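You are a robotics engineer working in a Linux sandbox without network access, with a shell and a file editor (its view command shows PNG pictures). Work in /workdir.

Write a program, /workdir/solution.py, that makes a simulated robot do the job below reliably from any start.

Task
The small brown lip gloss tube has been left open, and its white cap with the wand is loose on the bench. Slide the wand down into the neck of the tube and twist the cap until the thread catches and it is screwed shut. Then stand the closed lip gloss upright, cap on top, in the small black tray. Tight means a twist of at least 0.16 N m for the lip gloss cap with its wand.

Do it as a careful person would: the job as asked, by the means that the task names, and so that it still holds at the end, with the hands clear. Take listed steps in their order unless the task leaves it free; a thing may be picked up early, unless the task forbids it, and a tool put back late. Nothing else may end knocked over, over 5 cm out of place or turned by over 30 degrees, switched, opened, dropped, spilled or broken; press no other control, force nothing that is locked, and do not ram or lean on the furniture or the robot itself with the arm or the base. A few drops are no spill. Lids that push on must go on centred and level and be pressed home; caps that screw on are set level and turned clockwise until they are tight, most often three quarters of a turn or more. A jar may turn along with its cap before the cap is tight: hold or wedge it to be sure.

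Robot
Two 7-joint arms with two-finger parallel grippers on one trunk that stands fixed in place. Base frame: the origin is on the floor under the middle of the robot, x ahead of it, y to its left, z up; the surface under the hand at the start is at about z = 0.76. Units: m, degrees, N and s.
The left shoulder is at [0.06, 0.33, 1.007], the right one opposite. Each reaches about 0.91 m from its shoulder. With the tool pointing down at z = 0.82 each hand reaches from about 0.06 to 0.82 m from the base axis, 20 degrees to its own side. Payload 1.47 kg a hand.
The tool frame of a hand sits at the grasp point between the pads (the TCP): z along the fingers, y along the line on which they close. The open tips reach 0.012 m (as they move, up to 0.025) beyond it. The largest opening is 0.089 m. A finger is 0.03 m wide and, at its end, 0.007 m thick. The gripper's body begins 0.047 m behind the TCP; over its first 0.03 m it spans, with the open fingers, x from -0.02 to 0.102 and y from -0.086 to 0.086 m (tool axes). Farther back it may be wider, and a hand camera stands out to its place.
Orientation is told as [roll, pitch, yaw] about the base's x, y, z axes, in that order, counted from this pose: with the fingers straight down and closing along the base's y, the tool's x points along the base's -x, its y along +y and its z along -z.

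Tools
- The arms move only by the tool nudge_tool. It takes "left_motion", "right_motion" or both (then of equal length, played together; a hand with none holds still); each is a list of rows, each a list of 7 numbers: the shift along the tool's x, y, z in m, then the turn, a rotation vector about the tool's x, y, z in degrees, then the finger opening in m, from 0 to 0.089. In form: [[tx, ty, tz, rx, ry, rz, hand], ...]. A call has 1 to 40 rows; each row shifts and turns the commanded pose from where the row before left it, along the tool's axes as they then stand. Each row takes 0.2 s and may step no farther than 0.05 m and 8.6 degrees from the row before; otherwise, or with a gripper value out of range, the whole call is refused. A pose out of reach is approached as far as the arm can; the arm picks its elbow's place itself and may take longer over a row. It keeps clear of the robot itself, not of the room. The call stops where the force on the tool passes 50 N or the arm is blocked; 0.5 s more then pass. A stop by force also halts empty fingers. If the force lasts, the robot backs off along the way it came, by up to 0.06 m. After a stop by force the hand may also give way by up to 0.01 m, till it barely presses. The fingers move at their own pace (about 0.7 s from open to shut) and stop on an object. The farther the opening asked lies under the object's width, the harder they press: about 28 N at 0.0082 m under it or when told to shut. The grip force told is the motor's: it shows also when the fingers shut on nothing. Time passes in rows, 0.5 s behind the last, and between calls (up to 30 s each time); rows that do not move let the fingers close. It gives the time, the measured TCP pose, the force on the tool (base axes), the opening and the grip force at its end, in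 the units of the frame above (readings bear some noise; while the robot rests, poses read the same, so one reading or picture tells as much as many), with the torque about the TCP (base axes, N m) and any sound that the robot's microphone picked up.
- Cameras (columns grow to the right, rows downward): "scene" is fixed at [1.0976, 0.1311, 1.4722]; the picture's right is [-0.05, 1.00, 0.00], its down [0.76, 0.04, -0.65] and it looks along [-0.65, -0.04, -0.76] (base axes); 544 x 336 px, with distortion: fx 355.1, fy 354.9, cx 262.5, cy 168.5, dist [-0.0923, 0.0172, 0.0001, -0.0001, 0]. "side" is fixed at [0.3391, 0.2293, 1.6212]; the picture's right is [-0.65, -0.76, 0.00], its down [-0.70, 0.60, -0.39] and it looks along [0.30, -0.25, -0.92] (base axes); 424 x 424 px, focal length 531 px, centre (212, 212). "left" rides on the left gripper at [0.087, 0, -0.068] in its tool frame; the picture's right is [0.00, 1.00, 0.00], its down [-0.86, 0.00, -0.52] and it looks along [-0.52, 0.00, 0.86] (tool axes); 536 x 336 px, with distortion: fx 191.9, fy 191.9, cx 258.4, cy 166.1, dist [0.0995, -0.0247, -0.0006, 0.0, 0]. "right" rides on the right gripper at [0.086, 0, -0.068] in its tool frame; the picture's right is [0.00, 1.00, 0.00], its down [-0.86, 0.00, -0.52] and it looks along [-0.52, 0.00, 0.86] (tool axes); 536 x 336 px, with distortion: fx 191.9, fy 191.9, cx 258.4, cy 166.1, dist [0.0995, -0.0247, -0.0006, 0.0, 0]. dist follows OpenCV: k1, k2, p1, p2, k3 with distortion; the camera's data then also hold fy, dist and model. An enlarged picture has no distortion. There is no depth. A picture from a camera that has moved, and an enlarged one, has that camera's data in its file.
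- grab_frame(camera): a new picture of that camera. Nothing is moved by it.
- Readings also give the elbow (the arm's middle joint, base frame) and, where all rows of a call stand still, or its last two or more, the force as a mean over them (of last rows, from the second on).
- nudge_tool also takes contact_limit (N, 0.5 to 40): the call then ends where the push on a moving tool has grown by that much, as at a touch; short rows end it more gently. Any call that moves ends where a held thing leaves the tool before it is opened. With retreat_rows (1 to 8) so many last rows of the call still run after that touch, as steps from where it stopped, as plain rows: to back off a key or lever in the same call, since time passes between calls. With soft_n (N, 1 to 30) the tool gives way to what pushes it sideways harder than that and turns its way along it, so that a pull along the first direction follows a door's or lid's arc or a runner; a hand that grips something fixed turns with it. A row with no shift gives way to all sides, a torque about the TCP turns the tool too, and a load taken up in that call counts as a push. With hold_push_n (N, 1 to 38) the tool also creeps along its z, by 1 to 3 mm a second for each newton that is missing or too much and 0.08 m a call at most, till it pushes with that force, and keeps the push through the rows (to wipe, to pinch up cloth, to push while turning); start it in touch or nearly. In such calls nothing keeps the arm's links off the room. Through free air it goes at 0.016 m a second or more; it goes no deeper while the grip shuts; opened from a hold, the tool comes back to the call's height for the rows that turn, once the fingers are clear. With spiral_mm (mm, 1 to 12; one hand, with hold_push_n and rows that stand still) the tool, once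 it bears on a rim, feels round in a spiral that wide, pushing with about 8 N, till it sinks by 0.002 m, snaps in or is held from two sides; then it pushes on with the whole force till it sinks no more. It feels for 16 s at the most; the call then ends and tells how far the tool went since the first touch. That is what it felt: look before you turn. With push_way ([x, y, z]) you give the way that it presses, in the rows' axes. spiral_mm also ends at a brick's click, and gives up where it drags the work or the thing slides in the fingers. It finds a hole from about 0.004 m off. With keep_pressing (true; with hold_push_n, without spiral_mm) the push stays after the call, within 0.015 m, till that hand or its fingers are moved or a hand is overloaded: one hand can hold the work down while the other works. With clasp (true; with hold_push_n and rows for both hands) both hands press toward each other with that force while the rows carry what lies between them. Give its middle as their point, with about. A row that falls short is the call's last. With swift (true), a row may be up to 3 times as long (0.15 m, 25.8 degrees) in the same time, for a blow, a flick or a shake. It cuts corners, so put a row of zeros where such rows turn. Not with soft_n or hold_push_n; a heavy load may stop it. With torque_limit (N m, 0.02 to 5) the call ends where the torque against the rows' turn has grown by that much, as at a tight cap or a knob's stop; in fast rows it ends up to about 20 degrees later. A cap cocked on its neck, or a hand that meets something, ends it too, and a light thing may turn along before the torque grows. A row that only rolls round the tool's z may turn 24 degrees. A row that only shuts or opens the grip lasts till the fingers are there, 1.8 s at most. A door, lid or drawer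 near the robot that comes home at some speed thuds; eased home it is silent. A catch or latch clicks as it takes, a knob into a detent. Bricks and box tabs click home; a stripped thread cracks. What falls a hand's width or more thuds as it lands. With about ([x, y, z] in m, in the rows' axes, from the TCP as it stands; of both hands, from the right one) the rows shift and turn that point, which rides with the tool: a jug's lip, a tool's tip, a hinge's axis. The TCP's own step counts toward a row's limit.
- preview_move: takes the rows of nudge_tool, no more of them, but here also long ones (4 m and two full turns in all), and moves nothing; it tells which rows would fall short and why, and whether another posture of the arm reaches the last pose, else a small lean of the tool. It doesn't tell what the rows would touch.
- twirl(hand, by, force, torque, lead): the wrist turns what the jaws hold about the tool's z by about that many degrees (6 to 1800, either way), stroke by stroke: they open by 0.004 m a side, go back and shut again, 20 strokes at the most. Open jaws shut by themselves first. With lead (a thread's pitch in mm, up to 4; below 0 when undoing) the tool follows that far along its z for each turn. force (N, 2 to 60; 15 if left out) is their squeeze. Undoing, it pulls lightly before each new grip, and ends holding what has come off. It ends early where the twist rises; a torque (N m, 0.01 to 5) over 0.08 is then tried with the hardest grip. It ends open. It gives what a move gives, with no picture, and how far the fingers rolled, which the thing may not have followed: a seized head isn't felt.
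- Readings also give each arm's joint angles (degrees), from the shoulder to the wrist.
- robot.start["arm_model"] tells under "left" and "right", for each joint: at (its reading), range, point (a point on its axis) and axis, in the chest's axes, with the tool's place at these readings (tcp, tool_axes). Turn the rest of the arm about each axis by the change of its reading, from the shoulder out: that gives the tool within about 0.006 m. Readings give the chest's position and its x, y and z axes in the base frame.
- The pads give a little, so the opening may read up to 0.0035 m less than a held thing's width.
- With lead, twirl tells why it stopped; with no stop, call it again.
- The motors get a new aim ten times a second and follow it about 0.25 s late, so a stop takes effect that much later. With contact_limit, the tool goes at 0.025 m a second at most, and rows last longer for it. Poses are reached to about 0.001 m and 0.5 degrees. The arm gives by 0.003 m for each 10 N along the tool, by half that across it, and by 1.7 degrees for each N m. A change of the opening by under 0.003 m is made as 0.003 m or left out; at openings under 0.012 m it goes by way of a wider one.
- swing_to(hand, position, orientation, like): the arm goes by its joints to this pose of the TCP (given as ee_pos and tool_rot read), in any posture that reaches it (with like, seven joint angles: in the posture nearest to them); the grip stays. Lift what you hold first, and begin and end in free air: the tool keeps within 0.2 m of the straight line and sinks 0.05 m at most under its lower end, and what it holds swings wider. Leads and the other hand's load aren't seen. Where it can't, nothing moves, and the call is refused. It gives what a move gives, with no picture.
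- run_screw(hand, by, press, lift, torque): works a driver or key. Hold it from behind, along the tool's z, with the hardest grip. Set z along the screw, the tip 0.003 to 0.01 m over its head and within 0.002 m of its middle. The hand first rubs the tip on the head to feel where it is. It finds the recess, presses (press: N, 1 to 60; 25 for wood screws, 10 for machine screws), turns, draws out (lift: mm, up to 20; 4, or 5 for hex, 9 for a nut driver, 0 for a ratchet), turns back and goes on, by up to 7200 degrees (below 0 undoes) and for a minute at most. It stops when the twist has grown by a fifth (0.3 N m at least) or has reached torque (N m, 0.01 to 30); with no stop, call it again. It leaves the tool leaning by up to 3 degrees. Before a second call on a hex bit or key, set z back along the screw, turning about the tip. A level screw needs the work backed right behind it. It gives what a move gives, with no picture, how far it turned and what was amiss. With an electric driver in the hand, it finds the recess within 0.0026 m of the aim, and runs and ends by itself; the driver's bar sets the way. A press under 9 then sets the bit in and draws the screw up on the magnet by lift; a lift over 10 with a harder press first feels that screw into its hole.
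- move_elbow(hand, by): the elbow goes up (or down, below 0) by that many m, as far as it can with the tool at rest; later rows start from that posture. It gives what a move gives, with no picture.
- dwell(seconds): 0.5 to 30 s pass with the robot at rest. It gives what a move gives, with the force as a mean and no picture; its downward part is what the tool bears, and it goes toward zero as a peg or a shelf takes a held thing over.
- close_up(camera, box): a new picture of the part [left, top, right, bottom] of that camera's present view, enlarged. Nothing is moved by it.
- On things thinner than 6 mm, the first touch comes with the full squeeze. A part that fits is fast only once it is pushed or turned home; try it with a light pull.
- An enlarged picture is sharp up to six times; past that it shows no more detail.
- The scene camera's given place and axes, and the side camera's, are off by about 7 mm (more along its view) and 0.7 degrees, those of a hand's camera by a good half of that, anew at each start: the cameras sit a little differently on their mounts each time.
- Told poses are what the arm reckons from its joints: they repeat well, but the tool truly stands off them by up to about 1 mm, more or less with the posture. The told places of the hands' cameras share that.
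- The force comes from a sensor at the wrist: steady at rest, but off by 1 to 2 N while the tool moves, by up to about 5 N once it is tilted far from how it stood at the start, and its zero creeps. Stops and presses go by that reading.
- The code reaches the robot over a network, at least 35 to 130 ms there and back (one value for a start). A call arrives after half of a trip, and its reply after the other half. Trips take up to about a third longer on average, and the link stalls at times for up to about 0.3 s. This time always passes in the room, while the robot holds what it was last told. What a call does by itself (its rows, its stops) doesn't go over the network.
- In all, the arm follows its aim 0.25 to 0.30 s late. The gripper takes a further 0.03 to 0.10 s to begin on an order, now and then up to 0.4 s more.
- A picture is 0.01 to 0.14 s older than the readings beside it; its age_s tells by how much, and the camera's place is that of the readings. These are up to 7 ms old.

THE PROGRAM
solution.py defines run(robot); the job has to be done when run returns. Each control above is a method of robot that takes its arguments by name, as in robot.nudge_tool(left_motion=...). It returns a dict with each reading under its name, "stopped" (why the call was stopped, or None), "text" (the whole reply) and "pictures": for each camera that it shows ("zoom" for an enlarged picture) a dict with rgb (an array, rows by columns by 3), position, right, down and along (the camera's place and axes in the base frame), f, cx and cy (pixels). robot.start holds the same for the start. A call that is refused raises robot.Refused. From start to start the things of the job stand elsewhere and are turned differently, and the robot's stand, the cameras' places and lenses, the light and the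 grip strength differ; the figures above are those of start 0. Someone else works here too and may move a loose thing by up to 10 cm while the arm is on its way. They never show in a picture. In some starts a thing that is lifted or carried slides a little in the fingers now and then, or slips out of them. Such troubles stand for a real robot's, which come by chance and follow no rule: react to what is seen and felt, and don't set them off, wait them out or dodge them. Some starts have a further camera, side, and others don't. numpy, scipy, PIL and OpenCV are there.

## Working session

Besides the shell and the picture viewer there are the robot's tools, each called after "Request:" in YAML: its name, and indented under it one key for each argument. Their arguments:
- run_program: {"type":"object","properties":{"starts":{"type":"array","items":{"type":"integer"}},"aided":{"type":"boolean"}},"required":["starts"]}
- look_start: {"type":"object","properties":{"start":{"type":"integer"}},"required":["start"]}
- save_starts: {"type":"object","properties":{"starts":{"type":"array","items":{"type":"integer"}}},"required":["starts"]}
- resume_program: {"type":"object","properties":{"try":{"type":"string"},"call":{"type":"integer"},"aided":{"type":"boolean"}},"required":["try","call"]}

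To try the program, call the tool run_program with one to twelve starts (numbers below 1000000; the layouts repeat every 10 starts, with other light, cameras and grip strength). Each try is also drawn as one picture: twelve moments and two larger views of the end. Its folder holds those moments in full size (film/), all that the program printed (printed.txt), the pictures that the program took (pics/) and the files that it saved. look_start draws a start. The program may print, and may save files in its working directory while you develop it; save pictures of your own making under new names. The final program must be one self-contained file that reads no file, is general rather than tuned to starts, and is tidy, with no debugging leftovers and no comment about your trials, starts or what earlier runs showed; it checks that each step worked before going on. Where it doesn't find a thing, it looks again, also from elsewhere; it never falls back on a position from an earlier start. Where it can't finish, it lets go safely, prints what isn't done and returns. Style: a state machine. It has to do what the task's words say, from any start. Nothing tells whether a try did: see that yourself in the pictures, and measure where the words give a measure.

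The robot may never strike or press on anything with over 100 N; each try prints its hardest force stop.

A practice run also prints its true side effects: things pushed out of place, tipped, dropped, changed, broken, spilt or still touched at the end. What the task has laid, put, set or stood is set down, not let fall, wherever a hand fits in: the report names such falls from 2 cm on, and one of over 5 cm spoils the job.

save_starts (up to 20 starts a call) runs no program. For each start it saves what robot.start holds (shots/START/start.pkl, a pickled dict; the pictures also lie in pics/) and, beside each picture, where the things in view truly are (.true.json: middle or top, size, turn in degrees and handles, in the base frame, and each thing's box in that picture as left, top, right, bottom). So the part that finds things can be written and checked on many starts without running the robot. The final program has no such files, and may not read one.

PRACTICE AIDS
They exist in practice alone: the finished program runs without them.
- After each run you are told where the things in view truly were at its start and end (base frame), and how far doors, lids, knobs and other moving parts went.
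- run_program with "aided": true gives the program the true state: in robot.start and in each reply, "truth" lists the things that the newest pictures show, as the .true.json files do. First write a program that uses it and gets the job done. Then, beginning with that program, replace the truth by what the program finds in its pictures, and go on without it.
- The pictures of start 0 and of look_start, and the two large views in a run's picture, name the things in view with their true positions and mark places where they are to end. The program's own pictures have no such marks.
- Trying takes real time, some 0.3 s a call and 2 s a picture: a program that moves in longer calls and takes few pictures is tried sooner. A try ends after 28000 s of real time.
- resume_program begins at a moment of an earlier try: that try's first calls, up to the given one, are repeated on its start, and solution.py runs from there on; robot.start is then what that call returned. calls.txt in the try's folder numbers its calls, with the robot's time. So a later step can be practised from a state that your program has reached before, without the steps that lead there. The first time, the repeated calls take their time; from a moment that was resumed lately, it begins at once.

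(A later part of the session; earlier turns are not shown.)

```bash
cd /workdir && cat dev/src/10_view.py
```

```text
# ------------------------------------------------------------------ vision

def sample(image, pixels):
    """The image at these (column, row) places; NaN outside it."""
    flat = np.asarray(pixels, np.float32).reshape(-1, pixels.shape[-2], 2)
    values = [cv2.remap(image, flat[i:i + 30000], None, cv2.INTER_LINEAR, borderValue=np.nan)
              for i in range(0, len(flat), 30000)]
    return np.concatenate(values).reshape(pixels.shape[:-1])


class Camera:
    """Where a camera stands and how it projects."""

    def __init__(self, picture):
        self.size = np.array(np.shape(picture["rgb"])[1::-1], float)
        self.origin = np.array(picture["position"], float)
        self.axes = np.array([picture["right"], picture["down"], picture["along"]], float)
        self.focal = np.array([picture["f"], picture.get("fy", picture["f"])], float)
        self.centre = np.array([picture["cx"], picture["cy"]], float)
        self.dist = np.asarray(picture.get("dist", np.zeros(5)), float)

    def depth(self, points):
        return (np.asarray(points) - self.origin) @ self.axes[2]

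    def scale(self, point):
        """Pixels to the metre at this point."""
        return self.focal[0] / max(self.depth(point), 0.01)

    def project(self, points):
        local = (np.asarray(points) - self.origin) @ self.axes.T
        depth = np.maximum(local[..., 2], 1e-3)
        x, y = local[..., 0] / depth, local[..., 1] / depth
        k1, k2, p1, p2, k3 = self.dist
        r2 = np.minimum(x * x + y * y, 2.5)
        gain = 1 + r2 * (k1 + r2 * (k2 + r2 * k3))
        bent = [x * gain + 2 * p1 * x * y + p2 * (r2 + 2 * x * x), y * gain + 2 * p2 * x * y + p1 * (r2 + 2 * y * y)]
        return np.stack(bent, axis=-1) * self.focal + self.centre

    def frame(self, points):
        """The box of the picture's shape that holds these points, as far as they are in view."""
        pixels = np.clip(self.project(points), 0, self.size)
        low, high = pixels.min(axis=0), pixels.max(axis=0)
        half = self.size / 2 * max(((high - low) / self.size).max(), 1 / 6)
        middle = np.clip((low + high) / 2, half, self.size - half)
        return np.r_[middle - half, middle + half]


class View(Camera):
    """A picture, with measures of its colours that hardly depend on the light's strength."""

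    def __init__(self, picture):
        super().__init__(picture)
        rgb = np.asarray(picture["rgb"], np.float32)
        brightness = cv2.GaussianBlur(rgb.mean(axis=2), (0, 0), 0.7)
        usual = max(float(np.percentile(brightness, 75)), 20.0)
        white = np.maximum(np.percentile(rgb, 75, axis=(0, 1)), 20.0).astype(np.float32)
        balanced = np.minimum(rgb / white, 250.0 / white.max())
        red, green, blue = cv2.split(cv2.GaussianBlur(np.log(balanced + 0.4), (0, 0), 1.0))
        self.measures = {"red": red - green, "warm": red - blue, "dark": -brightness / usual,
                         "shade": -np.log(brightness + 0.1 * usual), "either": green}

    def read(self, measure, points):
        return sample(self.measures[measure], self.project(points))


# Points of an outline in a picture, with their outward directions, and how that part is told from its surroundings.
Edge = namedtuple("Edge", "pixels normals seen scale measure contrast")


def normals_of(tangents):
    return tangents[:, ::-1] * [-1, 1] / (np.linalg.norm(tangents, axis=1, keepdims=True) + 1e-12)


def rod_edges(view, parts, rod, lowest=0.0):
    """The outline of each round part above the lowest height, less what meets another part."""
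    across = unit(np.cross(rod.up, view.origin - rod.foot))
    frame = np.array([across, np.cross(across, rod.up), rod.up])
    eye = frame @ (view.origin - rod.foot)
    arc = np.radians(np.linspace(20, 160, 8))
    edges = []
    for part in parts:
        heights = np.linspace(max(part.low, lowest), part.high, 12)[1:-1]
        points = [np.c_[np.full(10, side * part.radius), np.zeros(10), heights] for side in (1, -1)]
        tangents = [np.tile(UP, (20, 1))]
        for height, turned_away in ((part.high, eye[2] < part.high), (part.low, eye[2] > part.low)):
            side = 1 if turned_away else -1
            points.append(np.c_[part.radius * np.cos(arc), side * part.radius * np.sin(arc), np.full(8, height)])
            tangents.append(np.c_[-np.sin(arc), side * np.cos(arc), np.zeros(8)])
        points, tangents = np.vstack(points), np.vstack(tangents)
        pixels = view.project(rod.foot + points @ frame)
        normals = normals_of(view.project(rod.foot + (points + 1e-4 * tangents) @ frame) - pixels)
        normals *= np.sign(((pixels - pixels.mean(axis=0)) * normals).sum(axis=1))[:, None]
        seen, rays = points[:, 2] >= lowest, points - eye
        seen[:20] &= part.high > part.low
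        for other in parts:
            if other is not part and part.high > part.low and other.high > other.low:
                faces = np.array([[other.low - 5e-4], [other.high + 5e-4]])
                ends = np.sort((faces - eye[2]) / (rays[:, 2] + 1e-9), axis=0)
                nearest = np.clip(-(rays[:, :2] @ eye[:2]) / (rays[:, :2] ** 2).sum(axis=1), *ends)
                seen &= np.linalg.norm(eye[:2] + nearest[:, None] * rays[:, :2], axis=1) > other.radius + 5e-4
        edges.append(Edge(pixels, normals, seen, view.scale(rod.at(part.high)), part.measure, part.contrast))
    return edges


def finger_edges(view, pose, width):
    edges = []
    for side in (1, -1):
        ends = (FINGER + [0, width / 2, 0]) * [1, side, 1]
        pixels = view.project(pose[0] + np.linspace(ends[:, 0], ends[:, 1], 6, axis=1) @ pose[1].T)
        normals = np.repeat(side * normals_of(pixels[:, -1] - pixels[:, 0]), 6, axis=0)
        seen = np.ones(len(normals), bool)
        edges.append(Edge(pixels.reshape(-1, 2), normals, seen, view.scale(pose[0]), "dark", 0.2))
    return edges


def fall_across(view, edge, pixels, gap):
    """By how much the edge's measure falls from just inside these places to just outside."""
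    image, normals = view.measures[edge.measure], gap * edge.normals
    fall = sample(image, pixels - normals) - sample(image, pixels + normals)
    return np.abs(fall) if edge.measure == "either" else fall


def nearest_edge(view, edge, reach):
    """For each outline point: how far outward the picture's edge lies (m), and whether there is one."""
    count = int(max(3, reach * edge.scale))
    places = edge.pixels + np.arange(-count, count + 1)[:, None, None] * edge.normals
    falls = np.nan_to_num(fall_across(view, edge, places, max(1.0, 0.0003 * edge.scale)))
    best, each = np.clip(falls.argmax(axis=0), 1, 2 * count - 1), np.arange(falls.shape[1])
    before, peak, after = falls[best - 1, each], falls[best, each], falls[best + 1, each]
    offsets = best - count + np.clip((before - after) / np.minimum(2 * (before - 2 * peak + after), -1e-9), -1, 1)
    strength = fall_across(view, edge, edge.pixels + offsets[:, None] * edge.normals, max(2.5, 0.0007 * edge.scale))
    return offsets / edge.scale, edge.seen & (np.nan_to_num(strength) > edge.contrast)


FIXED = 0.00001   # the span of a length that a fit is to leave as it is


def fit(view, outline, spans, grain=0.001):
    """Find the lengths, each within about its span, that put outline(lengths) on the picture's edges.

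    Also returns for each part the share of its outline that then lies on an edge.
    """
    spans = np.asarray(spans, float)

    def traced(lengths):
        moved = [outline(lengths + step) for step in 1e-5 * np.eye(len(spans))]
        for k, edge in enumerate(outline(lengths)):
            yield edge, np.stack([other[k].pixels - edge.pixels for other in moved]) / 1e-5

    trials = np.array(list(itertools.product(*(grain * np.arange(-n, n + 1) for n in (spans / grain).astype(int)))))
    scores = -0.05 * np.abs(trials / spans).sum(axis=1)
    for edge, slopes in traced(np.zeros(len(spans))):
        places = edge.pixels + np.tensordot(trials, slopes, 1)
        falls = fall_across(view, edge, places, max(1.5, 0.8 * grain * edge.scale))
        scores += np.clip(np.nan_to_num(falls) / (3 * edge.contrast), -1, 1) @ edge.seen / max(edge.seen.sum(), 10)
    lengths = trials[scores.argmax()]
    for reach in (0.0012, 0.001, 0.0007, 0.0007):
        rows, offsets = [np.diag(0.0004 / spans)], [-0.0004 * lengths / spans]
        for edge, slopes in traced(lengths):
            offset, found = nearest_edge(view, edge, reach)
            weight = found / np.sqrt(1 + (offset / max(reach / 2, 1 / edge.scale)) ** 2)
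            rows.append(weight[:, None] * (slopes * edge.normals).sum(axis=2).T / edge.scale)
            offsets.append(weight * offset)
        lengths = lengths + np.linalg.lstsq(np.vstack(rows), np.concatenate(offsets), rcond=None)[0]
    shares = []
    for edge in outline(lengths):
        offset, found = nearest_edge(view, edge, 0.001)
        shares.append((found & (np.abs(offset) < max(0.0007, 1.5 / edge.scale))).sum() / max(edge.seen.sum(), 1))
    return lengths, np.array(shares)


def fit_rod(view, parts, guess, spans, lowest=0.0, ahead=None, sideways=None):
    """Refine a rod's place in one picture. The spans: ahead, sideways, and the swing of its ends to the side."""
    middle, half = (lowest + parts[-1].high) / 2, (parts[-1].high - lowest) / 2
    ahead = guess.up if ahead is None else ahead
    sideways = unit(np.cross(guess.up, view.origin - guess.foot)) if sideways is None else sideways

    def placed(lengths):
        up = unit(half * guess.up + lengths[2] * sideways)
        return Rod(guess.at(middle) + lengths[0] * ahead + lengths[1] * sideways - middle * up, up)

    lengths, shares = fit(view, lambda lengths: rod_edges(view, parts, placed(lengths), lowest), spans)
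    return placed(lengths), shares


def cap_rim(view, tube):
    """The height on the tube at which its brown ends, along the side that faces the camera."""
    across = unit(np.cross(tube.up, view.origin - tube.foot))
    heights = np.arange(SHOULDER - 0.012, MOUTH + 0.012, 0.0002)
    front = tube.at(heights[:, None]) + RADIUS * np.cross(across, tube.up)
    red = np.nan_to_num(view.read("red", front + np.linspace(-0.002, 0.002, 9)[:, None, None] * across)).mean(axis=0)
    return heights[14 + np.convolve(red, np.repeat([-1, 1], 15), "valid").argmax()]


def cross_bearings(views, rods, height):
    """The rod that two pictures agree on. The first tells how far along its axis this height lies."""
    planes = [np.cross(rod.up, rod.foot - view.origin) for view, rod in zip(views, rods)]
    up = unit(np.cross(*planes))
    up *= np.sign(up @ rods[0].up)
    eye = views[0].origin
    sight = rods[0].at(height) - eye
    return Rod(eye + sight * ((rods[1].foot - eye) @ planes[1]) / (sight @ planes[1]) - height * up, up)


def patches(view, measure, height, excess):
    """Patches in which a measure stands out from the bench, laid out at this height: middle, sides and direction."""
    pitch, corner = 0.0015, np.array([0.25, -0.55])
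    plane = corner + pitch * np.stack(np.mgrid[:480, :734], axis=-1)
    values = view.read(measure, np.dstack([plane, np.full(plane.shape[:2], height)]))
    if np.isfinite(values).sum() < 100:
        return
    mask = (np.nan_to_num(values - np.nanmedian(values)) > excess).astype(np.uint8)
    if measure == "dark":
        mask = cv2.morphologyEx(mask, cv2.MORPH_CLOSE, np.ones((5, 5), np.uint8))
    for contour in cv2.findContours(mask, cv2.RETR_LIST, cv2.CHAIN_APPROX_SIMPLE)[0]:
        middle, sides, angle = cv2.minAreaRect(np.ascontiguousarray(contour[:, 0, ::-1]))
        yield (at_height(corner + pitch * np.array(middle), height), pitch * (np.sort(sides) + 1),
               level(angle if sides[0] >= sides[1] else angle + 90.0))


def guess_wand(view, tip):
    """The lying wand that has its red tip here: its cap is where the bench looks warmer than on both sides."""
    ways = np.array([level(azimuth) for azimuth in range(0, 360, 3)])
    caps = tip + ways[:, None] * (np.linspace(CAP.low + 0.003, CAP.high - 0.003, 8)[:, None] - TIP.high / 2)
    warmth = [np.nan_to_num(view.read("warm", caps + offset * np.cross(UP, ways)[:, None]))
              for offset in (-0.011, -0.004, 0.004, 0.011)]
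    gain = np.minimum(warmth[1] - warmth[0], warmth[2] - warmth[3])
    up = ways[np.clip(gain, -0.07, 0.07).mean(axis=1).argmax()]
    return Rod(tip - TIP.high / 2 * up, up)


def guess_standing(view, name, patch, height, up, tray):
    """The thing on its foot or, if up points down, on its cap, such that this height of it shows at a patch."""
    rise = 0.0 if up[2] > 0 else SHAPES[name][-1].high
    sight = view.origin - patch
    spot = patch + sight / sight[2] * (rise + height * up[2] - RADIUS)
    return "standing", Rod(at_height(spot, rise + (TRAY_FLOOR if apart(spot, tray) < TRAY_HALF else BENCH)), up)


def guess_resting(view, name, tray):
    """Ways in which a thing may rest that would explain the picture's red or brown patches."""
    if name == "wand":
        for middle, (width, length), _ in patches(view, "red", BENCH + RADIUS, 0.13):
            if 0.004 < length < 0.02 and width < 0.01:
                yield "lying", guess_wand(view, middle)
            if 0.004 < length < 0.035 and width < 0.012:
                yield guess_standing(view, name, middle, TIP.high / 2, -UP, tray)
        return
    brown, ups = (MOUTH, [UP]) if name == "tube" else (SHOULDER, [UP, -UP])
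    for excess in (0.055, 0.085):
        for middle, (width, length), along in patches(view, "red", BENCH + RADIUS, excess):
            yellow = view.read("warm", middle[None])[0] > 3.0 * view.read("red", middle[None])[0]
            if not 0.008 < width < 0.024 or yellow:
                continue
            slope = (view.origin - middle) / (view.origin - middle)[2]
            lift = TRAY_FLOOR - BENCH if apart(middle, tray) < TRAY_HALF else 0.0
            if 0.04 < length < 0.08:
                yield from (("lying", Rod(middle + lift * slope - brown / 2 * up, up)) for up in (along, -along))
            if 0.028 < length < 0.08 and apart(middle, tray) < 1.8 * TRAY_HALF:
                yield "leaning", Rod(middle + 0.009 * slope - SHOULDER / 2 * along, along)
            if 0.4 < length / (brown * np.hypot(*slope[:2]) + 2 * RADIUS) < 1.5:
                yield from (guess_standing(view, name, middle, brown / 2, up, tray) for up in ups)


def find_resting(view, name, tray, known=()):
    """The best sighting in this picture of a thing that lies or stands on the bench or leans on the tray, or None."""
    parts, matches, enough = SHAPES[name], [], 0.55 if known else 0.66
    for posture, rod in (*known, *guess_resting(view, name, tray)):
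        if posture == "lying":
            rod, shares = fit_rod(view, parts, rod, [0.005] * 3, sideways=np.cross(UP, rod.up))
            score, height = (shares.min() + shares.mean()) / 2, GRIP_HEIGHT[name]
        elif posture == "standing":
            at_tray = apart(rod.foot, tray) < 1.4 * TRAY_HALF
            shape = [{CAP: CAP_HOLE, CAP_ON: ANY_CAP_ON if at_tray else CAP_ON}.get(part, part) for part in parts]
            hidden = TRAY_RIM - TRAY_FLOOR if at_tray and rod.up[2] > 0 else 0.0
            rod, shares = fit_rod(view, shape, rod, [0.006, 0.006, FIXED], hidden, level(0), level(90))
            score, height = (shares.min() + shares.mean()) / 2 - 0.05, standing_grip(name, rod)
        else:
            score, height = enough, SHOULDER / 2
        matches.append((score, Sighting(name, posture, rod.at(height), rod)))
    score, sighting = max(matches, key=lambda match: match[0], default=(0.0, None))
    return sighting if score >= enough else None


def fit_tray(view, guess):
    """Refine the tray's place by the inner edge of its pale rim; None unless most of that edge shows."""

    def placed(lengths):
        return Rod(guess.foot + lengths[:3] * [1, 1, 0], spin(np.degrees(lengths[2] / 0.03) * UP) @ guess.up)

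    def outline(lengths):
        tray, edges = placed(lengths), []
        for outward in (spin(turn * UP) @ tray.up for turn in range(0, 360, 90)):
            middle = at_height(tray.foot, TRAY_RIM) + (TRAY_HALF - TRAY_WALL + lengths[3]) * outward
            pixels = view.project(middle + np.linspace(-0.03, 0.03, 10)[:, None] * np.cross(UP, outward))
            normals = normals_of(np.gradient(pixels, axis=0))
            edges.append(Edge(pixels, normals, np.ones(10, bool), view.scale(middle), "dark", 0.1))
        return edges

    lengths, shares = fit(view, outline, [0.03, 0.03, 0.006, 0.0005], grain=0.002)
    return placed(lengths) if shares.mean() > 0.7 and abs(lengths[3]) < 0.002 else None


def find_tray(view):
    """A sighting of the black tray, if all of it shows; the rod runs from the middle of its floor along a side."""
    for middle, (width, length), along in patches(view, "dark", (BENCH + TRAY_RIM) / 2, 0.45):
        walls = (TRAY_RIM - BENCH) * apart(view.origin, middle) / (view.origin - middle)[2]
        if 1.7 * TRAY_HALF < width and length < min(2.3 * TRAY_HALF, 1.15 * width) + walls:
            ways = np.array([level(azimuth_of(along) + azimuth) for azimuth in range(0, 360, 10)])
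            inside = view.read("dark", middle + 0.6 * TRAY_HALF * ways)
            around = view.read("dark", middle + (0.6 * length + 0.015) * ways)
            if np.isfinite(around).mean() > 0.8 and np.mean(np.median(inside) - around > 0.35) > 0.7:
                return Sighting("tray", "standing", middle, Rod(at_height(middle, TRAY_FLOOR), along))
    return None
```

```bash
cd /workdir && cat dev/src/20_arm.py
```

```text
# -------------------------------------------------------------------- arms

class Arm:
    """One arm: its readings, its commanded pose, its moves and what it holds."""

    def __init__(self, rig, name):
        self.rig, self.name = rig, name
        self.side = 1.0 if name == "right" else -1.0
        start = rig.robot.start
        self.shoulder = start["chest position"] + np.dot(start["arm_model"][name]["point"][0], start["chest axes"])
        self.aim = self.pose
        self.opening = PICK_OPENING
        self.holds, self.load, self.well_held = None, None, False
        self.camera_shift = np.zeros(3)

    def read(self, key):
        return np.array(self.rig.readings[f"{self.name}_{key}"], float)

    @property
    def pose(self):
        rot = Rotation.from_euler("xyz", self.read("tool_rot"), degrees=True)
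        return self.read("ee_pos"), rot.as_matrix() @ TOOL_DOWN

    @property
    def held(self):
        """Where the held thing is in the room."""
        return self.load.carried_by(self.pose)

    @property
    def between_pads(self):
        """The way in which the held thing can swing between the pads."""
        return np.cross(self.held.up, self.pose[1][:, 1])

    @property
    def dip(self):
        return stance_of(self.aim[1])[1]

    @property
    def upright_dip(self):
        """The dip at which the held thing stands upright."""
        return -np.degrees(np.arctan2(self.load.up[2], self.load.up[0]))

    @property
    def covered(self):
        """The height up to which the fingers hide the held tube."""
        return min(0.017 - self.load.foot @ self.load.up, SHOULDER - 0.006)

    def bearing(self, point):
        """The azimuth at which the hand points straight away from its shoulder."""
        return azimuth_of(point - self.shoulder)

    def along(self, point, way):
        """The azimuth that sets the tool's x this way at a point, as far as the last joint allows."""
        bearing = self.bearing(point)
        return bearing + np.clip(wrap(azimuth_of(way) - bearing), -170.0, 170.0)

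    def spot(self, inward, radius, height):
        """A point by its distance from the shoulder and its angle toward the other arm."""
        return at_height(self.shoulder + radius * level(self.side * inward), height)

    def play(self, rows, **options):
        """Play rows; returns why the robot stopped, or None."""
        for done in range(0, len(rows), 40):
            part = [[*map(float, row), self.opening] for row in rows[done:done + 40]]
            stopped = self.rig.call("nudge_tool", **{self.name + "_motion": part}, **options)["stopped"]
            if stopped:
                return stopped
        return None

    def beyond_reach(self, position, fingers):
        """By how much a position lies beyond the arm's reach, with the fingers pointing this way."""
        hand = position - WRIST_BACK * fingers - self.shoulder
        return np.hypot(hand @ fingers, np.linalg.norm(np.cross(hand, fingers)) - WRIST_ASIDE) - ARM_LENGTH

    def glide(self, position, stance, step, **options):
        """Go straight to a pose, turning the way round that the last joint allows."""
        if self.beyond_reach(position, pointing(*stance)[:, 2]) > 0.004:
            raise Trouble(f"a place is out of the {self.name} hand's reach")
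        start, before = self.aim[0], stance_of(self.aim[1])
        rolled = -self.side * self.read("joint angles")[6] if self.dip > 60 else 0.0
        swung = rolled + wrap(before[0] - self.bearing(start) - rolled)
        swing = swung + wrap(stance[0] - self.bearing(position) - swung)
        if abs(swing) > 183.0:
            swing = wrap(swing)
        old = np.r_[start, self.bearing(start) + swung, before[1:]]
        new = np.r_[position, self.bearing(position) + swing, stance[1:]]
        count = 1 + int(max(np.linalg.norm(new[:3] - old[:3]) / step, np.linalg.norm(new[3:] - old[3:]) / 7.0))
        poses = [self.aim] + [(pose[:3], pointing(*pose[3:])) for pose in np.linspace(old, new, count + 1)[1:]]
        self.aim = poses[-1]
        rows = [np.r_[rot.T @ (there - here), spin_of(rot.T @ turned)]
                for (here, rot), (there, turned) in zip(poses, poses[1:])]
        return self.play(rows, **options)

    def move(self, position, *stance, within=0.002):
        """Move through free air, to a new azimuth, dip and bank if given, and check that the tool arrived."""
        stance = (*stance, 0.0)[:3] if stance else stance_of(self.aim[1])
        for _ in range(3):
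            stopped = self.glide(position, stance, 0.025)
            if stopped:
                raise Trouble(f"the {self.name} hand was {stopped}")
            off = np.linalg.norm(self.pose[0] - position)
            askew = np.linalg.norm(spin_of(self.pose[1].T @ self.aim[1]))
            if off < within and askew < 1.0:
                return
            self.aim = self.pose
        if off > 0.004 or askew > 2.0:
            raise Trouble(f"the {self.name} hand fell {off * 1000:.0f} mm and {askew:.0f} degrees short")

    def rise(self, height):
        """Go up to this height, unless higher already; once off the bench, draw in as far as the reach demands."""
        if self.aim[0][2] < BENCH + 0.05:
            self.move(at_height(self.aim[0], BENCH + 0.06), within=0.004)
        if self.aim[0][2] < height - 0.005:
            target = at_height(self.aim[0], height)
            stance = stance_of(self.aim[1])[0], 90.0 if self.dip > 60 else self.dip
            excess = max(self.beyond_reach(target, pointing(*stance)[:, 2]) + 0.005, 0.0)
            self.move(target - excess * level(self.bearing(target)), *stance, within=0.004)

    def travel(self, position, dip, azimuth=None):
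        """A longer move. The hand points away from its shoulder while its dip changes."""
        if abs(dip - self.dip) > 25.0:
            if abs(wrap(stance_of(self.aim[1])[0] - self.bearing(self.aim[0]))) > 3.0:
                self.move(self.aim[0], self.bearing(self.aim[0]), self.dip, within=0.004)
            self.move(position, self.bearing(position), dip, within=0.004)
        self.move(position, self.bearing(position) if azimuth is None else azimuth, dip)

    def hover(self, place, way, height):
        """Hold the fingertips at this height over a rod that lies this way; the hand leans outward if it is far."""
        outward = level(self.bearing(place))
        farthest = at_height(place, BENCH + 0.07) + 0.015 * outward
        leans = (unit(lean * outward - UP) for lean in np.arange(0.0, 0.5, 0.04))
        fingers = next((lean for lean in leans if self.beyond_reach(farthest, lean) < 0), -UP)
        across = unit(np.cross(fingers, level(self.along(place, way))))
        rot = np.stack([np.cross(across, fingers), across, fingers], axis=1)
        self.move(at_height(place, height) - FINGER_TIP * fingers, *stance_of(rot))

    def feel(self, position, limit, step):
        """Move gently toward a position; True if something was touched on the way."""
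        return self.glide(position, stance_of(self.aim[1]), step, contact_limit=limit) is not None

    def sink(self, height):
        """Go down gently until the fingertips are at this height, or just off what they meet."""
        position, rot = self.aim
        if self.feel(at_height(position, height - FINGER_TIP * rot[2, 2]), limit=3.0, step=0.003):
            self.move(self.aim[0] + 0.001 * UP)

    def back_off(self, distance):
        self.move(self.aim[0] - distance * self.aim[1][:, 2])

    def upright_pose(self, height, point, azimuth):
        """Position, azimuth and dip that stand the held thing upright with this height of it at the point."""
        return point - pointing(azimuth, self.upright_dip) @ self.load.at(height), azimuth, self.upright_dip

    def open(self, opening=PICK_OPENING):
        self.holds, self.opening = None, opening
        self.play([np.zeros(6)])

    def shut(self):
        """Shut the fingers and check that a part of the lip gloss lies between them."""
        self.opening = 0.0
        self.play([np.zeros(6)])
        if not 0.011 < self.read("width") < 0.016:
            raise Trouble(f"the {self.name} hand shut to {self.read('width') * 1000:.1f} mm")

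    def grasp(self, name, rod):
        self.shut()
        self.holds, self.load, self.well_held = name, rod.seen_from(self.pose), True

    def calibrate(self):
        """Find how far the hand's camera sits from its told place, from its view of the open fingers."""
        position, rot = self.pose
        view = self.rig.look(self.name, position + box_around([0.005, 0.0, 0.008], [0.02, 0.04, 0.018]) @ rot.T)
        shift, shares = fit(view, lambda shift: finger_edges(view, (position - rot @ shift, rot), self.read("width")),
                            [0.015, 0.006, 0.015], grain=0.0015)
        if shares.min() > 0.6:
            self.camera_shift = self.camera_shift + shift


class Rig:
    """The robot: its newest readings, its two arms and its cameras."""

    def __init__(self, robot):
        self.robot, self.readings = robot, robot.start
        self.arms = {name: Arm(self, name) for name in ("left", "right")}
        self.first_poses = {name: arm.pose for name, arm in self.arms.items()}
        self.cameras = [name for name in ("left", "right", "side", "scene") if name in robot.start["pictures"]]

    def call(self, tool, **arguments):
        """Use a control, keep its readings, and notice a thing that has left a hand."""
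        reply = getattr(self.robot, tool)(**arguments)
        if "left_ee_pos" in reply:
            self.readings = reply
            for arm in self.arms.values():
                if reply["stopped"] or arguments.get("hand") == arm.name:
                    arm.aim = arm.pose
            for arm in self.arms.values():
                if arm.holds and arm.read("width") < 0.009:
                    lost, arm.holds = arm.holds, None
                    raise Slip(f"the {lost} slipped out of the {arm.name} hand")
        return reply

    def camera(self, name):
        """The named camera as it stands now."""
        camera = Camera(self.robot.start["pictures"][name])
        if name in self.arms:
            (before, was), (position, rot) = self.first_poses[name], self.arms[name].pose
            camera.origin = position + rot @ (was.T @ (camera.origin - before) + self.arms[name].camera_shift)
            camera.axes = camera.axes @ was @ rot.T
        return camera

    def close_up(self, name, box):
        view = View(self.call("close_up", camera=name, box=[int(round(x)) for x in box])["pictures"]["zoom"])
        if name in self.arms:
            view.origin += self.arms[name].pose[1] @ self.arms[name].camera_shift
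        return view

    def look(self, name, *boxes):
        """An enlarged picture around these boxes in the room."""
        return self.close_up(name, self.camera(name).frame(np.vstack(boxes)))

    def scan(self, name):
        """All that a camera sees, as a whole and then in overlapping quarters."""
        size = np.tile(self.camera(name).size, 2)
        yield self.close_up(name, size * [0, 0, 1, 1])
        for top, left in itertools.product((0.25, 0.0, 0.5), repeat=2):
            yield self.close_up(name, size * [left, top, left + 0.5, top + 0.5])
```

```bash
cd /workdir && sed -n 1,330p dev/src/30_job.py
```

```text
# --------------------------------------------------------------------- job

WORK = np.array([0.6, 0.0, 0.91])   # where the tube's foot is held while it is closed, well in from the bench's edge
HOLDER_AZIMUTH, CAPPER_AZIMUTH, BESIDE_AZIMUTH = 55.0, 50.0, 72.0   # all turned toward the other arm
PICK_DEPTH, PICK_REACH, STANDING_REACH, GRAB_OPENING = 0.019, 0.712, 0.8, 0.023
LOOKOUT = (0.54, 1.05)
FURTHER_LOOKOUTS = ((20.0, 0.62, 1.08), (25.0, 0.45, 1.03), (-15.0, 0.55, 1.05), (5.0, 0.38, 1.0), (10.0, 0.7, 1.05))
SPARE_SPOTS = [at_height(spot, BENCH) for spot in
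               ((0.53, 0.0), (0.53, 0.07), (0.53, -0.07), (0.53, 0.14), (0.53, -0.14), (0.6, 0.05), (0.6, -0.05))]
CARRY_DIP, OVER_RIM = 45.0, TRAY_RIM + 0.02
THREAD_START = SHOULDER + 0.003   # the height of the cap's rim when it sits on the neck, not yet turned
TIGHT, FIRM = 0.16, 0.2   # the twist that is asked, and the one aimed at
MOST_STEPS, MOST_FAILURES = 300, 5


class Job:
    """The state machine: each state is a method that returns the next state, or None at the end."""

    def __init__(self, robot):
        self.rig = Rig(robot)
        self.holder, self.capper = self.rig.arms.values()
        self.tray, self.tray_side = None, None
        self.cap = "off"   # then "on" the neck, perhaps "askew", and at last "tight"
        self.placed = None
        self.troubles = (Trouble, robot.Refused, np.linalg.LinAlgError)
        self.retries = 0   # how often in a row the present state has failed

    def run(self):
        state, failures = self.get_ready, Counter()
        for _ in range(MOST_STEPS):
            self.retries = failures[state]
            try:
                following = state()
                failures[state] = 0
            except self.troubles as trouble:
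                print(f"{state.__name__}: {trouble}")
                if not isinstance(trouble, Slip):
                    failures[state] += 1
                    if failures[state] > MOST_FAILURES:
                        break
                    if state in (self.size_up, self.insert_wand, self.set_down) and failures[state] % 2 == 0:
                        self.holder.well_held = self.capper.well_held = False
                following = self.take_stock
            if following is None:
                return
            state = following
        self.give_up()

    def next_state(self):
        """The state that follows from what the hands hold."""
        if any(arm.holds and not arm.well_held for arm in (self.capper, self.holder)):
            return self.put_by
        if self.capper.holds == "lip gloss":
            return self.set_down
        if not self.holder.holds:
            return self.take_tube
        return self.take_wand if self.cap == "off" and not self.capper.holds else self.size_up

    # States

    def get_ready(self):
        """Bring both arms into a plain posture, find the tray, and make the nearer hand the capper."""
        for arm in sorted(self.rig.arms.values(), key=lambda arm: -abs(arm.pose[0][1])):
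            self.straighten(arm)
        self.locate_tray()
        self.capper, self.holder = sorted(self.rig.arms.values(), key=lambda arm: apart(arm.shoulder, self.tray))
        return self.take_tube

    def take_tube(self):
        """The holder takes the tube, with the cap if that sits on it."""
        self.take(self.holder, {"off": ["tube"], "tight": ["lip gloss"]}.get(self.cap, ["lip gloss", "tube"]))
        return self.next_state()

    def take_wand(self):
        """The capper takes the cap with the wand."""
        self.take(self.capper, ["wand"])
        return self.next_state()

    def put_by(self):
        """Lay down a thing that is not held fit for the work, so that it can be taken anew."""
        for arm, other in ((self.capper, self.holder), (self.holder, self.capper)):
            if arm.holds and not arm.well_held:
                self.stand_by(other)
                self.lay_down(arm)
        return self.next_state()

    def size_up(self):
        """Hold the tube out, look at it with both hands' cameras, and make it stand plumb."""
        holder, capper = self.holder, self.capper
        waiting = WORK + 0.07 * UP - 0.12 * level(capper.side * (BESIDE_AZIMUTH if capper.holds else CAPPER_AZIMUTH))
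        if holder.dip > 25.0:
            holder.travel(holder.spot(22.0, 0.57, 0.93), 0.0)
        if capper.dip > 25.0:
            capper.travel(capper.spot(22.0, 0.56, waiting[2]), 0.0)
        capper.move(waiting, capper.side * CAPPER_AZIMUTH, 0.0)
        for _ in range(4):
            holder.move(*holder.upright_pose(0.0, WORK, holder.side * HOLDER_AZIMUTH))
            tube = self.sight_tube()
            if angle_between(tube.up, UP) < 1.5 and np.linalg.norm(tube.foot - WORK) < 0.006:
                following = {"on": self.screw_shut, "askew": self.lift_cap, "tight": self.take_over}
                return following.get(self.cap, self.insert_wand if capper.holds else self.take_wand)
        raise Trouble("the tube does not keep its place in the hand")

    def insert_wand(self):
        """Line the wand up over the mouth, slide it in, and let go of the cap once it is over the neck."""
        holder, capper = self.holder, self.capper
        azimuth = capper.side * CAPPER_AZIMUTH
        over = capper.upright_pose(0.0, holder.held.at(MOUTH + 0.02), azimuth)
        self.cap = "on"
        capper.move(at_height(capper.aim[0], over[0][2]))
        capper.move(*over)
        for gap in (0.012, 0.007, 0.005, 0.006, 0.005, 0.006, 0.005, 0.006):
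            tube, wand = self.sight_tip_and_mouth()
            if gap < 0.007 and apart(wand.foot, tube.at(MOUTH)) < 0.0007 and angle_between(wand.up, UP) < 1.5:
                break
            capper.aim = capper.pose
            capper.move(*capper.upright_pose(0.0, tube.at(MOUTH + gap), azimuth))
        else:
            raise Trouble("the wand does not line up with the mouth")
        capper.aim = capper.pose
        capper.feel(capper.aim[0] + tube.at(THREAD_START - 0.001) - wand.at(CAP.low), limit=2.5, step=0.002)
        if MOUTH - 0.003 < self.rim_by_touch() < MOUTH + 0.006:
            capper.play([np.zeros(6)] * 3, hold_push_n=4.0, spiral_mm=2.0, push_way=(-capper.load.up).tolist())
        if self.rim_by_touch() > MOUTH + 0.006:
            raise Trouble("the wand did not go all the way down the neck")
        capper.open(0.035)
        capper.back_off(0.05)
        return self.screw_shut

    def screw_shut(self):
        """Take the cap from above and turn it clockwise until it is tight and its gap has closed."""
        holder, capper = self.holder, self.capper
        self.cap = "askew"
        if self.rim_by_sight() > THREAD_START + 0.003:
            raise Trouble("the cap sits on the mouth, not on the thread")
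        capper.open(0.03)
        capper.move(at_height(capper.aim[0], WORK[2] + 0.15))
        capper.travel(capper.spot(28.0, 0.55, WORK[2] + 0.16), 90.0)
        above, around = holder.held.at(CAP_ON.high + 0.05), holder.held.at(CAP_ON.high + 0.013)
        capper.move(above, capper.bearing(WORK), 90.0)
        capper.move(around, within=0.0008)
        for _ in range(2):
            stopped = self.rig.call("twirl", hand=capper.name, by=450.0, force=15.0, torque=FIRM, lead=2.0)["stopped"]
            if stopped:
                break
        tight = "torque asked" in str(stopped)
        caught = tight or self.twist_to(TIGHT / 2, strokes=3)
        tight = tight or caught and (self.twist_to(FIRM, strokes=10) or self.twist_to(TIGHT, strokes=4))
        capper.move(above, capper.bearing(WORK), 90.0)
        if not caught:
            raise Trouble("the thread did not catch")
        if self.rim_by_sight() > THREAD_START - 0.001:
            capper.move(around)
            self.rig.call("twirl", hand=capper.name, by=-400.0, force=30.0)
            raise Trouble("the cap jammed before it was shut")
        if not tight:
            print(f"The cap is as tight as the fingers can turn it, but a twist of {TIGHT} N m was not felt.")
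        self.cap, holder.holds = "tight", "lip gloss"
        return self.take_over

    def lift_cap(self):
        """Take a cap that sits askew from the side and draw the wand out, to begin anew."""
        capper, tube = self.capper, self.holder.held
        wand = Rod(tube.at(self.rim_by_sight() - CAP.low), tube.up)
        capper.open(0.035)
        capper.move(wand.at(GRIP_HEIGHT["wand"]) - 0.014 * capper.aim[1][:, 2])
        capper.grasp("wand", wand)
        if capper.feel(capper.aim[0] + 0.012 * tube.up, limit=6.0, step=0.001):
            capper.open(0.035)
            capper.back_off(0.05)
            return self.screw_shut
        capper.move(capper.aim[0] + 0.06 * tube.up)
        return self.size_up

    def take_over(self):
        """The capper takes the closed lip gloss by its cap, and the holder lets go."""
        self.take_standing(self.capper, "lip gloss", self.holder.held)
        self.holder.open(0.06)
        self.holder.back_off(0.07)
        return self.set_down

    def set_down(self):
        """Carry the lip gloss low to the tray, make it hang plumb, lower it until it touches and let go."""
        capper, low = self.capper, TRAY_RIM + 0.015
        self.watch(self.tray)
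        self.locate_tray()
        capper.move(at_height(capper.aim[0], capper.aim[0][2] + low - capper.held.foot[2]))
        for _ in range(4):
            capper.move(*capper.upright_pose(0.0, at_height(self.tray, low), capper.bearing(self.tray)))
            gloss = self.sight_gloss()
            if angle_between(gloss.up, UP) < 2.0:
                break
        if not self.glance_at_tray(self.rig.cameras) or apart(gloss.foot, self.tray) > 0.022:
            raise Trouble("the tray is no longer where it was seen")
        nearly = capper.aim[0] - (gloss.foot[2] - TRAY_FLOOR - 0.008) * UP
        touched = capper.feel(nearly, limit=3.0, step=0.004) or capper.feel(nearly - 0.02 * UP, limit=3.0, step=0.001)
        gloss = self.sight_gloss()
        if not touched or abs(gloss.foot[2] - TRAY_FLOOR) > 0.01:
            raise Trouble("the lip gloss did not come to rest on the tray's floor")
        if angle_between(gloss.up, UP) > 4.5:
            raise Trouble("the lip gloss leans too much to be let go")
        self.placed = gloss
        capper.open(0.03)
        capper.back_off(0.15)
        return self.check_result

    def check_result(self):
        """See that the lip gloss stands upright inside the tray."""
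        view = self.rig.look(self.holder.name, box_around(self.placed.at(0.04), [0.025, 0.025, 0.05]))
        gloss, shares = fit_rod(view, (BODY, ANY_CAP_ON), self.placed, [0.005, 0.008, 0.003], lowest=0.02)
        if shares[0] < 0.5 or angle_between(gloss.up, UP) > 5.0:
            raise Trouble("the lip gloss did not stay standing")
        self.locate_tray()
        if apart(gloss.foot, self.tray) > TRAY_HALF - RADIUS:
            raise Trouble("the lip gloss stands outside the tray")
        print("The lip gloss is screwed shut and stands in the tray.")
        return None

    def take_stock(self):
        """After a trouble: get the hands clear of each other and go on from what they hold."""
        holder, capper = self.holder, self.capper
        if self.tray is None:
            return self.get_ready
        carrying = capper.holds == "lip gloss"
        for arm in (capper, holder):
            if not arm.holds or (carrying and arm is holder):
                arm.open()
        if carrying:
            capper.rise(0.93)
            capper.move(capper.spot(0.0, 0.5, 0.97), 0.0, CARRY_DIP)
        for arm in (capper, holder):
            if not arm.holds:
                self.straighten(arm)
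            elif arm is capper and not carrying:
                self.stand_by(arm)
        return self.next_state()

    def give_up(self):
        """Draw the hands back, lay down what they hold, and say what is not done."""
        for step in (self.stand_by, self.lay_down):
            for arm in (self.capper, self.holder):
                try:
                    if arm.holds or step == self.stand_by:
                        step(arm)
                except self.troubles as trouble:
                    print(f"give_up: {trouble}")
        missing = "not seen to stand in the tray" if self.cap == "tight" else "neither screwed shut nor in the tray"
        print(f"Not done: the lip gloss is {missing}.")

    # Moving about

    def withdraw(self, arm):
        """Take a hand away from the other hand and from the bench."""
        if apart(arm.aim[0], WORK) < 0.04 and arm.aim[0][2] > WORK[2]:
            if arm.aim[0][2] > WORK[2] + 0.04:
                arm.rise(WORK[2] + 0.145)
            if arm.dip < 60.0:
                arm.back_off(0.06)
        arm.rise(0.9)

    def straighten(self, arm):
        """Bring an empty arm to its lookout, in a plain posture if it can swing there."""
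        self.withdraw(arm)
        if apart(arm.aim[0], WORK) < 0.15 and self.tray is not None:
            self.stand_by(arm)
        try:
            self.rig.call("swing_to", hand=arm.name, position=arm.spot(0.0, *LOOKOUT).tolist(),
                          orientation=[0.0, 15.0, 180.0], like=[0.0, 0.0, 0.0, 108.0, 0.0, 57.0, 0.0])
        except self.rig.robot.Refused:
            pass
        self.stand_by(arm)

    def stand_by(self, arm, inward=0.0):
        """Draw a hand back to its own side: level if it holds something, else looking at the bench."""
        self.withdraw(arm)
        if arm.holds:
            arm.travel(arm.spot(inward, 0.57, 0.97), 0.0)
        else:
            arm.travel(arm.spot(inward, *LOOKOUT), 75.0)

    def watch(self, point):
        """Turn the holder's camera toward a point."""
        holder = self.holder
        position = at_height(WORK - 0.1 * level(holder.side * HOLDER_AZIMUTH), 0.97)
        holder.open(0.085)
        holder.travel(position, 12.0, holder.side * np.clip(holder.side * azimuth_of(point - position), 35.0, 70.0))

    # Finding things

    def search(self, what, finder):
        """Look until two cameras, or one from two places, agree on where a thing is."""
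        sightings = []

        def confirmed(camera):
            seen = first(map(finder, self.rig.scan(camera)))
            if seen:
                sightings.append(seen)
                return first(earlier for earlier in sightings[:-1] if earlier.agrees(seen, 0.035))
            return None

        found = first(map(confirmed, self.rig.cameras))
        for lookout, arm in itertools.product(FURTHER_LOOKOUTS, (self.holder, self.capper)):
            if not found and not arm.holds:
                self.stand_by(arm)
                arm.travel(arm.spot(*lookout), 75.0)
                found = confirmed(arm.name)
                self.stand_by(arm)
        if not found:
            raise Trouble(f"the {what} was not found")
        return found

    def glance_at_tray(self, cameras):
        """Take the tray's place from the first of these cameras that shows it near where it was; False if none does."""
        for camera in cameras:
            view = self.rig.look(camera, box_around(self.tray, [0.1, 0.1, 0.0]))
            seen = fit_tray(view, Rod(self.tray, self.tray_side))
            if seen:
                self.tray, self.tray_side = seen
                return True
        return False

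    def locate_tray(self):
        """Find the tray: about where it was last seen, or else anywhere."""
        if self.tray is None or not self.glance_at_tray(self.rig.cameras):
            self.tray, self.tray_side = self.search("tray", find_tray).rod

    def beyond_rim(self, points):
        """How far outside the tray's rim these points lie, seen from above; below 0 inside."""
        axes = np.array([self.tray_side, np.cross(UP, self.tray_side)])
        return np.abs((points - self.tray) @ axes.T).max(axis=-1) - TRAY_HALF
```

```bash
cd /workdir && sed -n '331,$p' dev/src/30_job.py
```

```text
    def finger_room(self, place, way):
        """How far the tray's walls are from narrowly opened fingers around a rod that lies this way."""
        outline = self.beyond_rim(place + box_around(0.0, [0.015, 0.018, 0.0]) @ np.array([way, np.cross(UP, way), UP]))
        return max(outline.min(), -TRAY_WALL - outline.max())

    def look_at(self, arm, seen, room):
        """A new sighting of a thing with a hand's camera, or None."""
        view = self.rig.look(arm.name, box_around(seen.middle, [room, room, RADIUS]))
        return find_resting(view, seen.name, self.tray, [] if seen.posture == "leaning" else [(seen.posture, seen.rod)])

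    def look_again(self, arm, seen):
        """A better sighting of a lying or leaning thing that is still expected in its place."""
        again = self.look_at(arm, seen, 0.08)
        if again is None or again.stands or not again.agrees(seen, 0.03):
            raise Trouble(f"the {seen.name} is no longer where it was seen")
        return again

    def look_closer(self, arm, seen):
        """Bring a hand near a thing, above or aslant, until two sightings in a row agree."""
        arm.open()
        aslant = seen.stands
        for _ in range(5):
            inward, distance = arm.side * arm.bearing(seen.middle), apart(seen.middle, arm.shoulder)
            if aslant:
                arm.travel(arm.spot(inward, max(distance - 0.13, 0.36), 0.92), CARRY_DIP)
            else:
                arm.travel(arm.spot(inward, min(distance, 0.66), 0.95), 90.0, arm.along(seen.middle, seen.rod.up))
            again = self.look_at(arm, seen, 0.13)
            if again and again.agrees(seen, 0.02) and again.stands == seen.stands:
                return again
            seen, aslant = again or seen, again.stands if again else not aslant
        raise Trouble(f"the {seen.name} is not to be made out from near")

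    # Taking things up and laying them down

    def lies_well(self, arm, seen):
        """Whether this hand can take a thing from straight above, with room for its fingers."""
        gap = self.beyond_rim(seen.rod.at(np.linspace(0.0, SHAPES[seen.name][-1].high, 8)[:, None])).min()
        return seen.posture == "lying" and apart(seen.middle, arm.shoulder) < PICK_REACH and gap > 0.03

    def choose_taker(self, arm, seen):
        """The hand that a thing is meant for, unless the nearer one has to fetch it or is free to."""
        nearer = min(self.capper, self.holder, key=lambda each: apart(seen.middle, each.shoulder))
        if seen.stands and self.cap == "tight" and apart(seen.middle, self.capper.shoulder) < STANDING_REACH:
            return self.capper
        if apart(seen.middle, arm.shoulder) > (STANDING_REACH if seen.stands else PICK_REACH + 0.01):
            return nearer
        return arm if nearer.holds or self.lies_well(arm, seen) else nearer

    def take(self, arm, names):
        """Find one of these things and take it up with this hand, fit for the work.

        Where it lies badly for that, and at every third attempt, it is taken anyhow, to be laid down on a free spot.
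        """
        for each in (self.capper, self.holder):
            self.stand_by(each)
        self.locate_tray()
        seen = self.search(names[-1], lambda view: first(find_resting(view, name, self.tray) for name in names))
        taker = self.choose_taker(arm, seen)
        if taker.holds:
            self.lay_down(taker)
        other = self.holder if taker is self.capper else self.capper
        self.stand_by(other, np.clip(other.side * other.bearing(seen.middle) - 28.0, -15.0, 0.0))
        seen = self.look_closer(taker, seen)
        if seen.stands:
            self.take_standing(taker, seen.name, seen.rod)
            taker.well_held = taker is self.capper and self.cap == "tight" and seen.rod.up[2] > 0
        elif self.lies_well(taker, seen) and self.retries % 3 < 2:
            self.pick(taker, seen)
            taker.well_held = taker is arm
        else:
            self.grab(taker, seen)
            taker.well_held = False
        taker.rise(0.9)

    def pick(self, arm, seen):
        """Take a lying thing from above with the tool's x along it, looking again on the way down."""
        arm.travel(seen.middle + 0.063 * UP, 90.0, arm.along(seen.middle, seen.rod.up))
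        arm.calibrate()
        seen = self.look_again(arm, seen)
        arm.move(seen.middle + 0.058 * UP, arm.along(seen.middle, seen.rod.up), 90.0, within=0.001)
        if arm.feel(seen.middle + PICK_DEPTH * UP, limit=8.0, step=0.005):
            raise Trouble(f"the {arm.name} hand met something beside the {seen.name}")
        last = self.look_at(arm, seen, 0.06)
        if last and last.agrees(seen, 0.008) and last.rod.up @ seen.rod.up > 0.9:
            seen = last
        position, rot = arm.pose
        middle = seen.middle - (seen.middle - position) @ rot[:, 1] * rot[:, 1]
        arm.grasp(seen.name, Rod(middle - GRIP_HEIGHT[seen.name] * rot[:, 0], rot[:, 0]))

    def grab(self, arm, seen):
        """Take an ill placed thing anyhow: where the fingers have most room, or where it may lean on the tray's rim."""
        self.glance_at_tray([arm.name])
        arm.open(GRAB_OPENING)
        way = seen.rod.up * np.sign(seen.rod.up @ (arm.shoulder - seen.middle))
        arm.travel(arm.aim[0], 90.0, arm.along(seen.middle, way))
        arm.hover(seen.middle, way, BENCH + 0.052)
        seen = self.look_again(arm, seen)
        way = seen.rod.up * np.sign(seen.rod.up @ way)
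        heights = (0.054, 0.064) if seen.name == "wand" else (0.012, 0.019, 0.026, 0.033, 0.04)
        roomiest = max(map(seen.rod.at, heights), key=lambda place: self.finger_room(place, way))
        if self.finger_room(roomiest, way) < 0.005:
            roomiest = max(roomiest + np.cross([UP, -UP], 0.004 * way), key=lambda place: self.finger_room(place, way))
        places = [roomiest] if self.finger_room(roomiest, way) > -0.003 else []
        for end in (way, -way):
            line = seen.rod.at(np.mean(heights)) + np.arange(0.0, 0.058, 0.002)[:, None] * end
            places += list(line[:-1][np.diff(self.beyond_rim(line) > 0)][:1] - 0.002 * end)
        for place in places:
            arm.hover(place, way, OVER_RIM)
            arm.sink(BENCH + 0.002)
            try:
                return arm.grasp(seen.name, Rod(place, way))
            except Trouble:
                arm.open(GRAB_OPENING)
                arm.hover(place, way, OVER_RIM)
        if self.finger_room(roomiest, way) < 0.008:
            self.free_from_wall(arm, min(map(seen.rod.at, heights), key=lambda place: apart(place, self.tray)), way)
        raise Trouble(f"the {arm.name} hand could not get hold of the {seen.name}")

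    def free_from_wall(self, arm, place, way):
        """Make room beside a thing that lies along the tray's wall.

        If it lies outside, a finger passes over it and pushes the tray off. If it lies inside, one finger is set on it
        and the other beyond the far wall, and the two are drawn together.
        """
        inward = max(np.cross([UP, -UP], way), key=lambda side: side @ (self.tray - place))
        if self.beyond_rim(place) > -0.002:
            arm.hover(place - 0.017 * inward, way, OVER_RIM)
            arm.sink(TRAY_RIM - 0.004)
            arm.move(arm.aim[0] + 0.022 * inward)
        else:
            arm.open(0.089)
            arm.hover(place + 0.048 * inward, way, OVER_RIM)
            arm.sink(BENCH)
            arm.open(0.05)
        arm.rise(0.9)

    def take_standing(self, arm, name, rod):
        """Take a standing thing. The fingers lean so that they reach far, but less near the shoulder."""
        middle = rod.at(standing_grip(name, rod))
        dip = np.interp(apart(middle, arm.shoulder), [0.33, 0.47], [72.0, CARRY_DIP])
        fingers = pointing(arm.bearing(middle), dip)[:, 2]
        arm.open(0.035)
        arm.travel(middle - 0.07 * fingers, dip)
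        arm.move(middle - 0.008 * fingers, within=0.001)
        arm.grasp(name, rod)

    def lay_down(self, arm):
        """Lay what a hand holds on a free part of the bench that both hands reach."""
        taken = [self.tray]
        for camera in self.rig.cameras:
            if camera != arm.name:
                view = self.rig.look(camera, *(box_around(spot, [0.1, 0.1, 0.0]) for spot in SPARE_SPOTS))
                taken += [middle for middle, _, _ in patches(view, "red", BENCH + RADIUS, 0.13)]
        spot = max(SPARE_SPOTS, key=lambda spot: min(0.13, *(apart(spot, point) for point in taken)))
        arm.travel(at_height(spot, 0.92), 90.0, 0.0)
        arm.move(at_height(spot, 0.84), 0.0, np.clip((arm.upright_dip + 90.0) % 180.0, 80.0, 105.0))
        arm.feel(at_height(spot, BENCH + 0.018), limit=2.0, step=0.002)
        arm.open()
        self.stand_by(arm)

    # Measuring what is held

    def sight_tube(self):
        """Measure how the tube sits in the holder's hand, and note whether its mouth is open."""
        holder, guess = self.holder, self.holder.held
        box = box_around(guess.at(0.055), [0.02, 0.02, 0.035])
        views = [self.rig.look(holder.name, box), self.rig.look(self.capper.name, box)]
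        parts, spans = (BODY, NECK, HOLE), [0.014, 0.003, 0.0001]
        own, shares = fit_rod(views[0], parts, guess, spans, holder.covered)
        if self.capper.holds or (self.cap != "tight" and shares.min() > 0.6):
            self.cap = "off"
        if self.cap != "off":
            parts = (BODY, ANY_CAP_ON)
            own, shares = fit_rod(views[0], parts, guess, spans, holder.covered)
        other, more = fit_rod(views[1], parts, own, [0.012, 0.012, 0.005], holder.covered)
        if min(shares.mean(), more.mean()) < 0.5:
            raise Trouble("the tube is not to be made out in the hand")
        holder.load = cross_bearings(views, (own, other), MOUTH).seen_from(holder.pose)
        return holder.held

    def sight_tip_and_mouth(self):
        """Measure the tube and the wand in the same two pictures, so that the cameras' errors cancel."""
        holder, capper = self.holder, self.capper
        tube, wand = holder.held, capper.held
        views = [self.rig.look(holder.name, box_around(tube.at(0.04), 0.008), box_around(wand.at(0.035), 0.01)),
                 self.rig.look(capper.name, box_around(tube.at(0.05), 0.01), box_around(wand.at(0.015), 0.008))]
        tubes = [fit_rod(view, (BODY, NECK, HOLE), tube, spans, holder.covered + 0.002)
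                 for view, spans in zip(views, ([0.012, 0.003, FIXED], [0.012, 0.006, FIXED]))]
        aside, shares = fit_rod(views[0], (TIP, STEM), wand, [0.01, 0.015, 0.006], sideways=capper.between_pads)
        own, more = fit_rod(views[1], (TIP, STEM), aside, [0.006, 0.003, 0.0001])
        if min(shares[0], more.max(), *(shares[2] for _, shares in tubes)) < 0.6:
            raise Trouble("the wand's tip and the tube's mouth are not both to be seen")
        tube = cross_bearings(views, [rod for rod, _ in tubes], MOUTH)
        wand = cross_bearings(views, (aside, own), 0.0)
        holder.load, capper.load = tube.seen_from(holder.pose), wand.seen_from(capper.pose)
        return tube, wand

    def sight_gloss(self):
        """Measure, with the holder's camera, how the lip gloss hangs between the capper's pads."""
        capper = self.capper
        guess = capper.held
        view = self.rig.look(self.holder.name, box_around(guess.at(0.03), [0.025, 0.025, 0.045]))
        parts = (BODY._replace(high=0.042),)
        gloss, shares = fit_rod(view, parts, guess, [0.012, 0.014, 0.006], sideways=capper.between_pads)
        if shares[0] > 0.55:
            capper.load = gloss.seen_from(capper.pose)
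        return capper.held

    def rim_by_touch(self):
        """How high on the tube the rim of the held cap is, by the two hands' places."""
        tube = self.holder.held
        return (self.capper.held.at(CAP.low) - tube.foot) @ tube.up

    def rim_by_sight(self):
        """How high on the tube the cap's rim is, by the holder's camera."""
        tube = self.holder.held
        return cap_rim(self.rig.look(self.holder.name, box_around(tube.at(MOUTH), [0.012, 0.012, 0.03])), tube)

    def twist_to(self, torque, strokes):
        """Give the cap quick strokes with the full grip until the wrist feels this twist; False if it never does."""
        capper = self.capper
        for _ in range(strokes):
            capper.move(capper.aim[0], capper.bearing(WORK) + 60.0, 90.0)
            capper.shut()
            stopped = capper.play([[0.0, 0.0, 0.0, 0.0, 0.0, 24.0]] * 5, torque_limit=torque)
            capper.open(0.025)
            capper.aim = capper.pose
            if stopped:
                return True
        return False


def run(robot):
    Job(robot).run()
```

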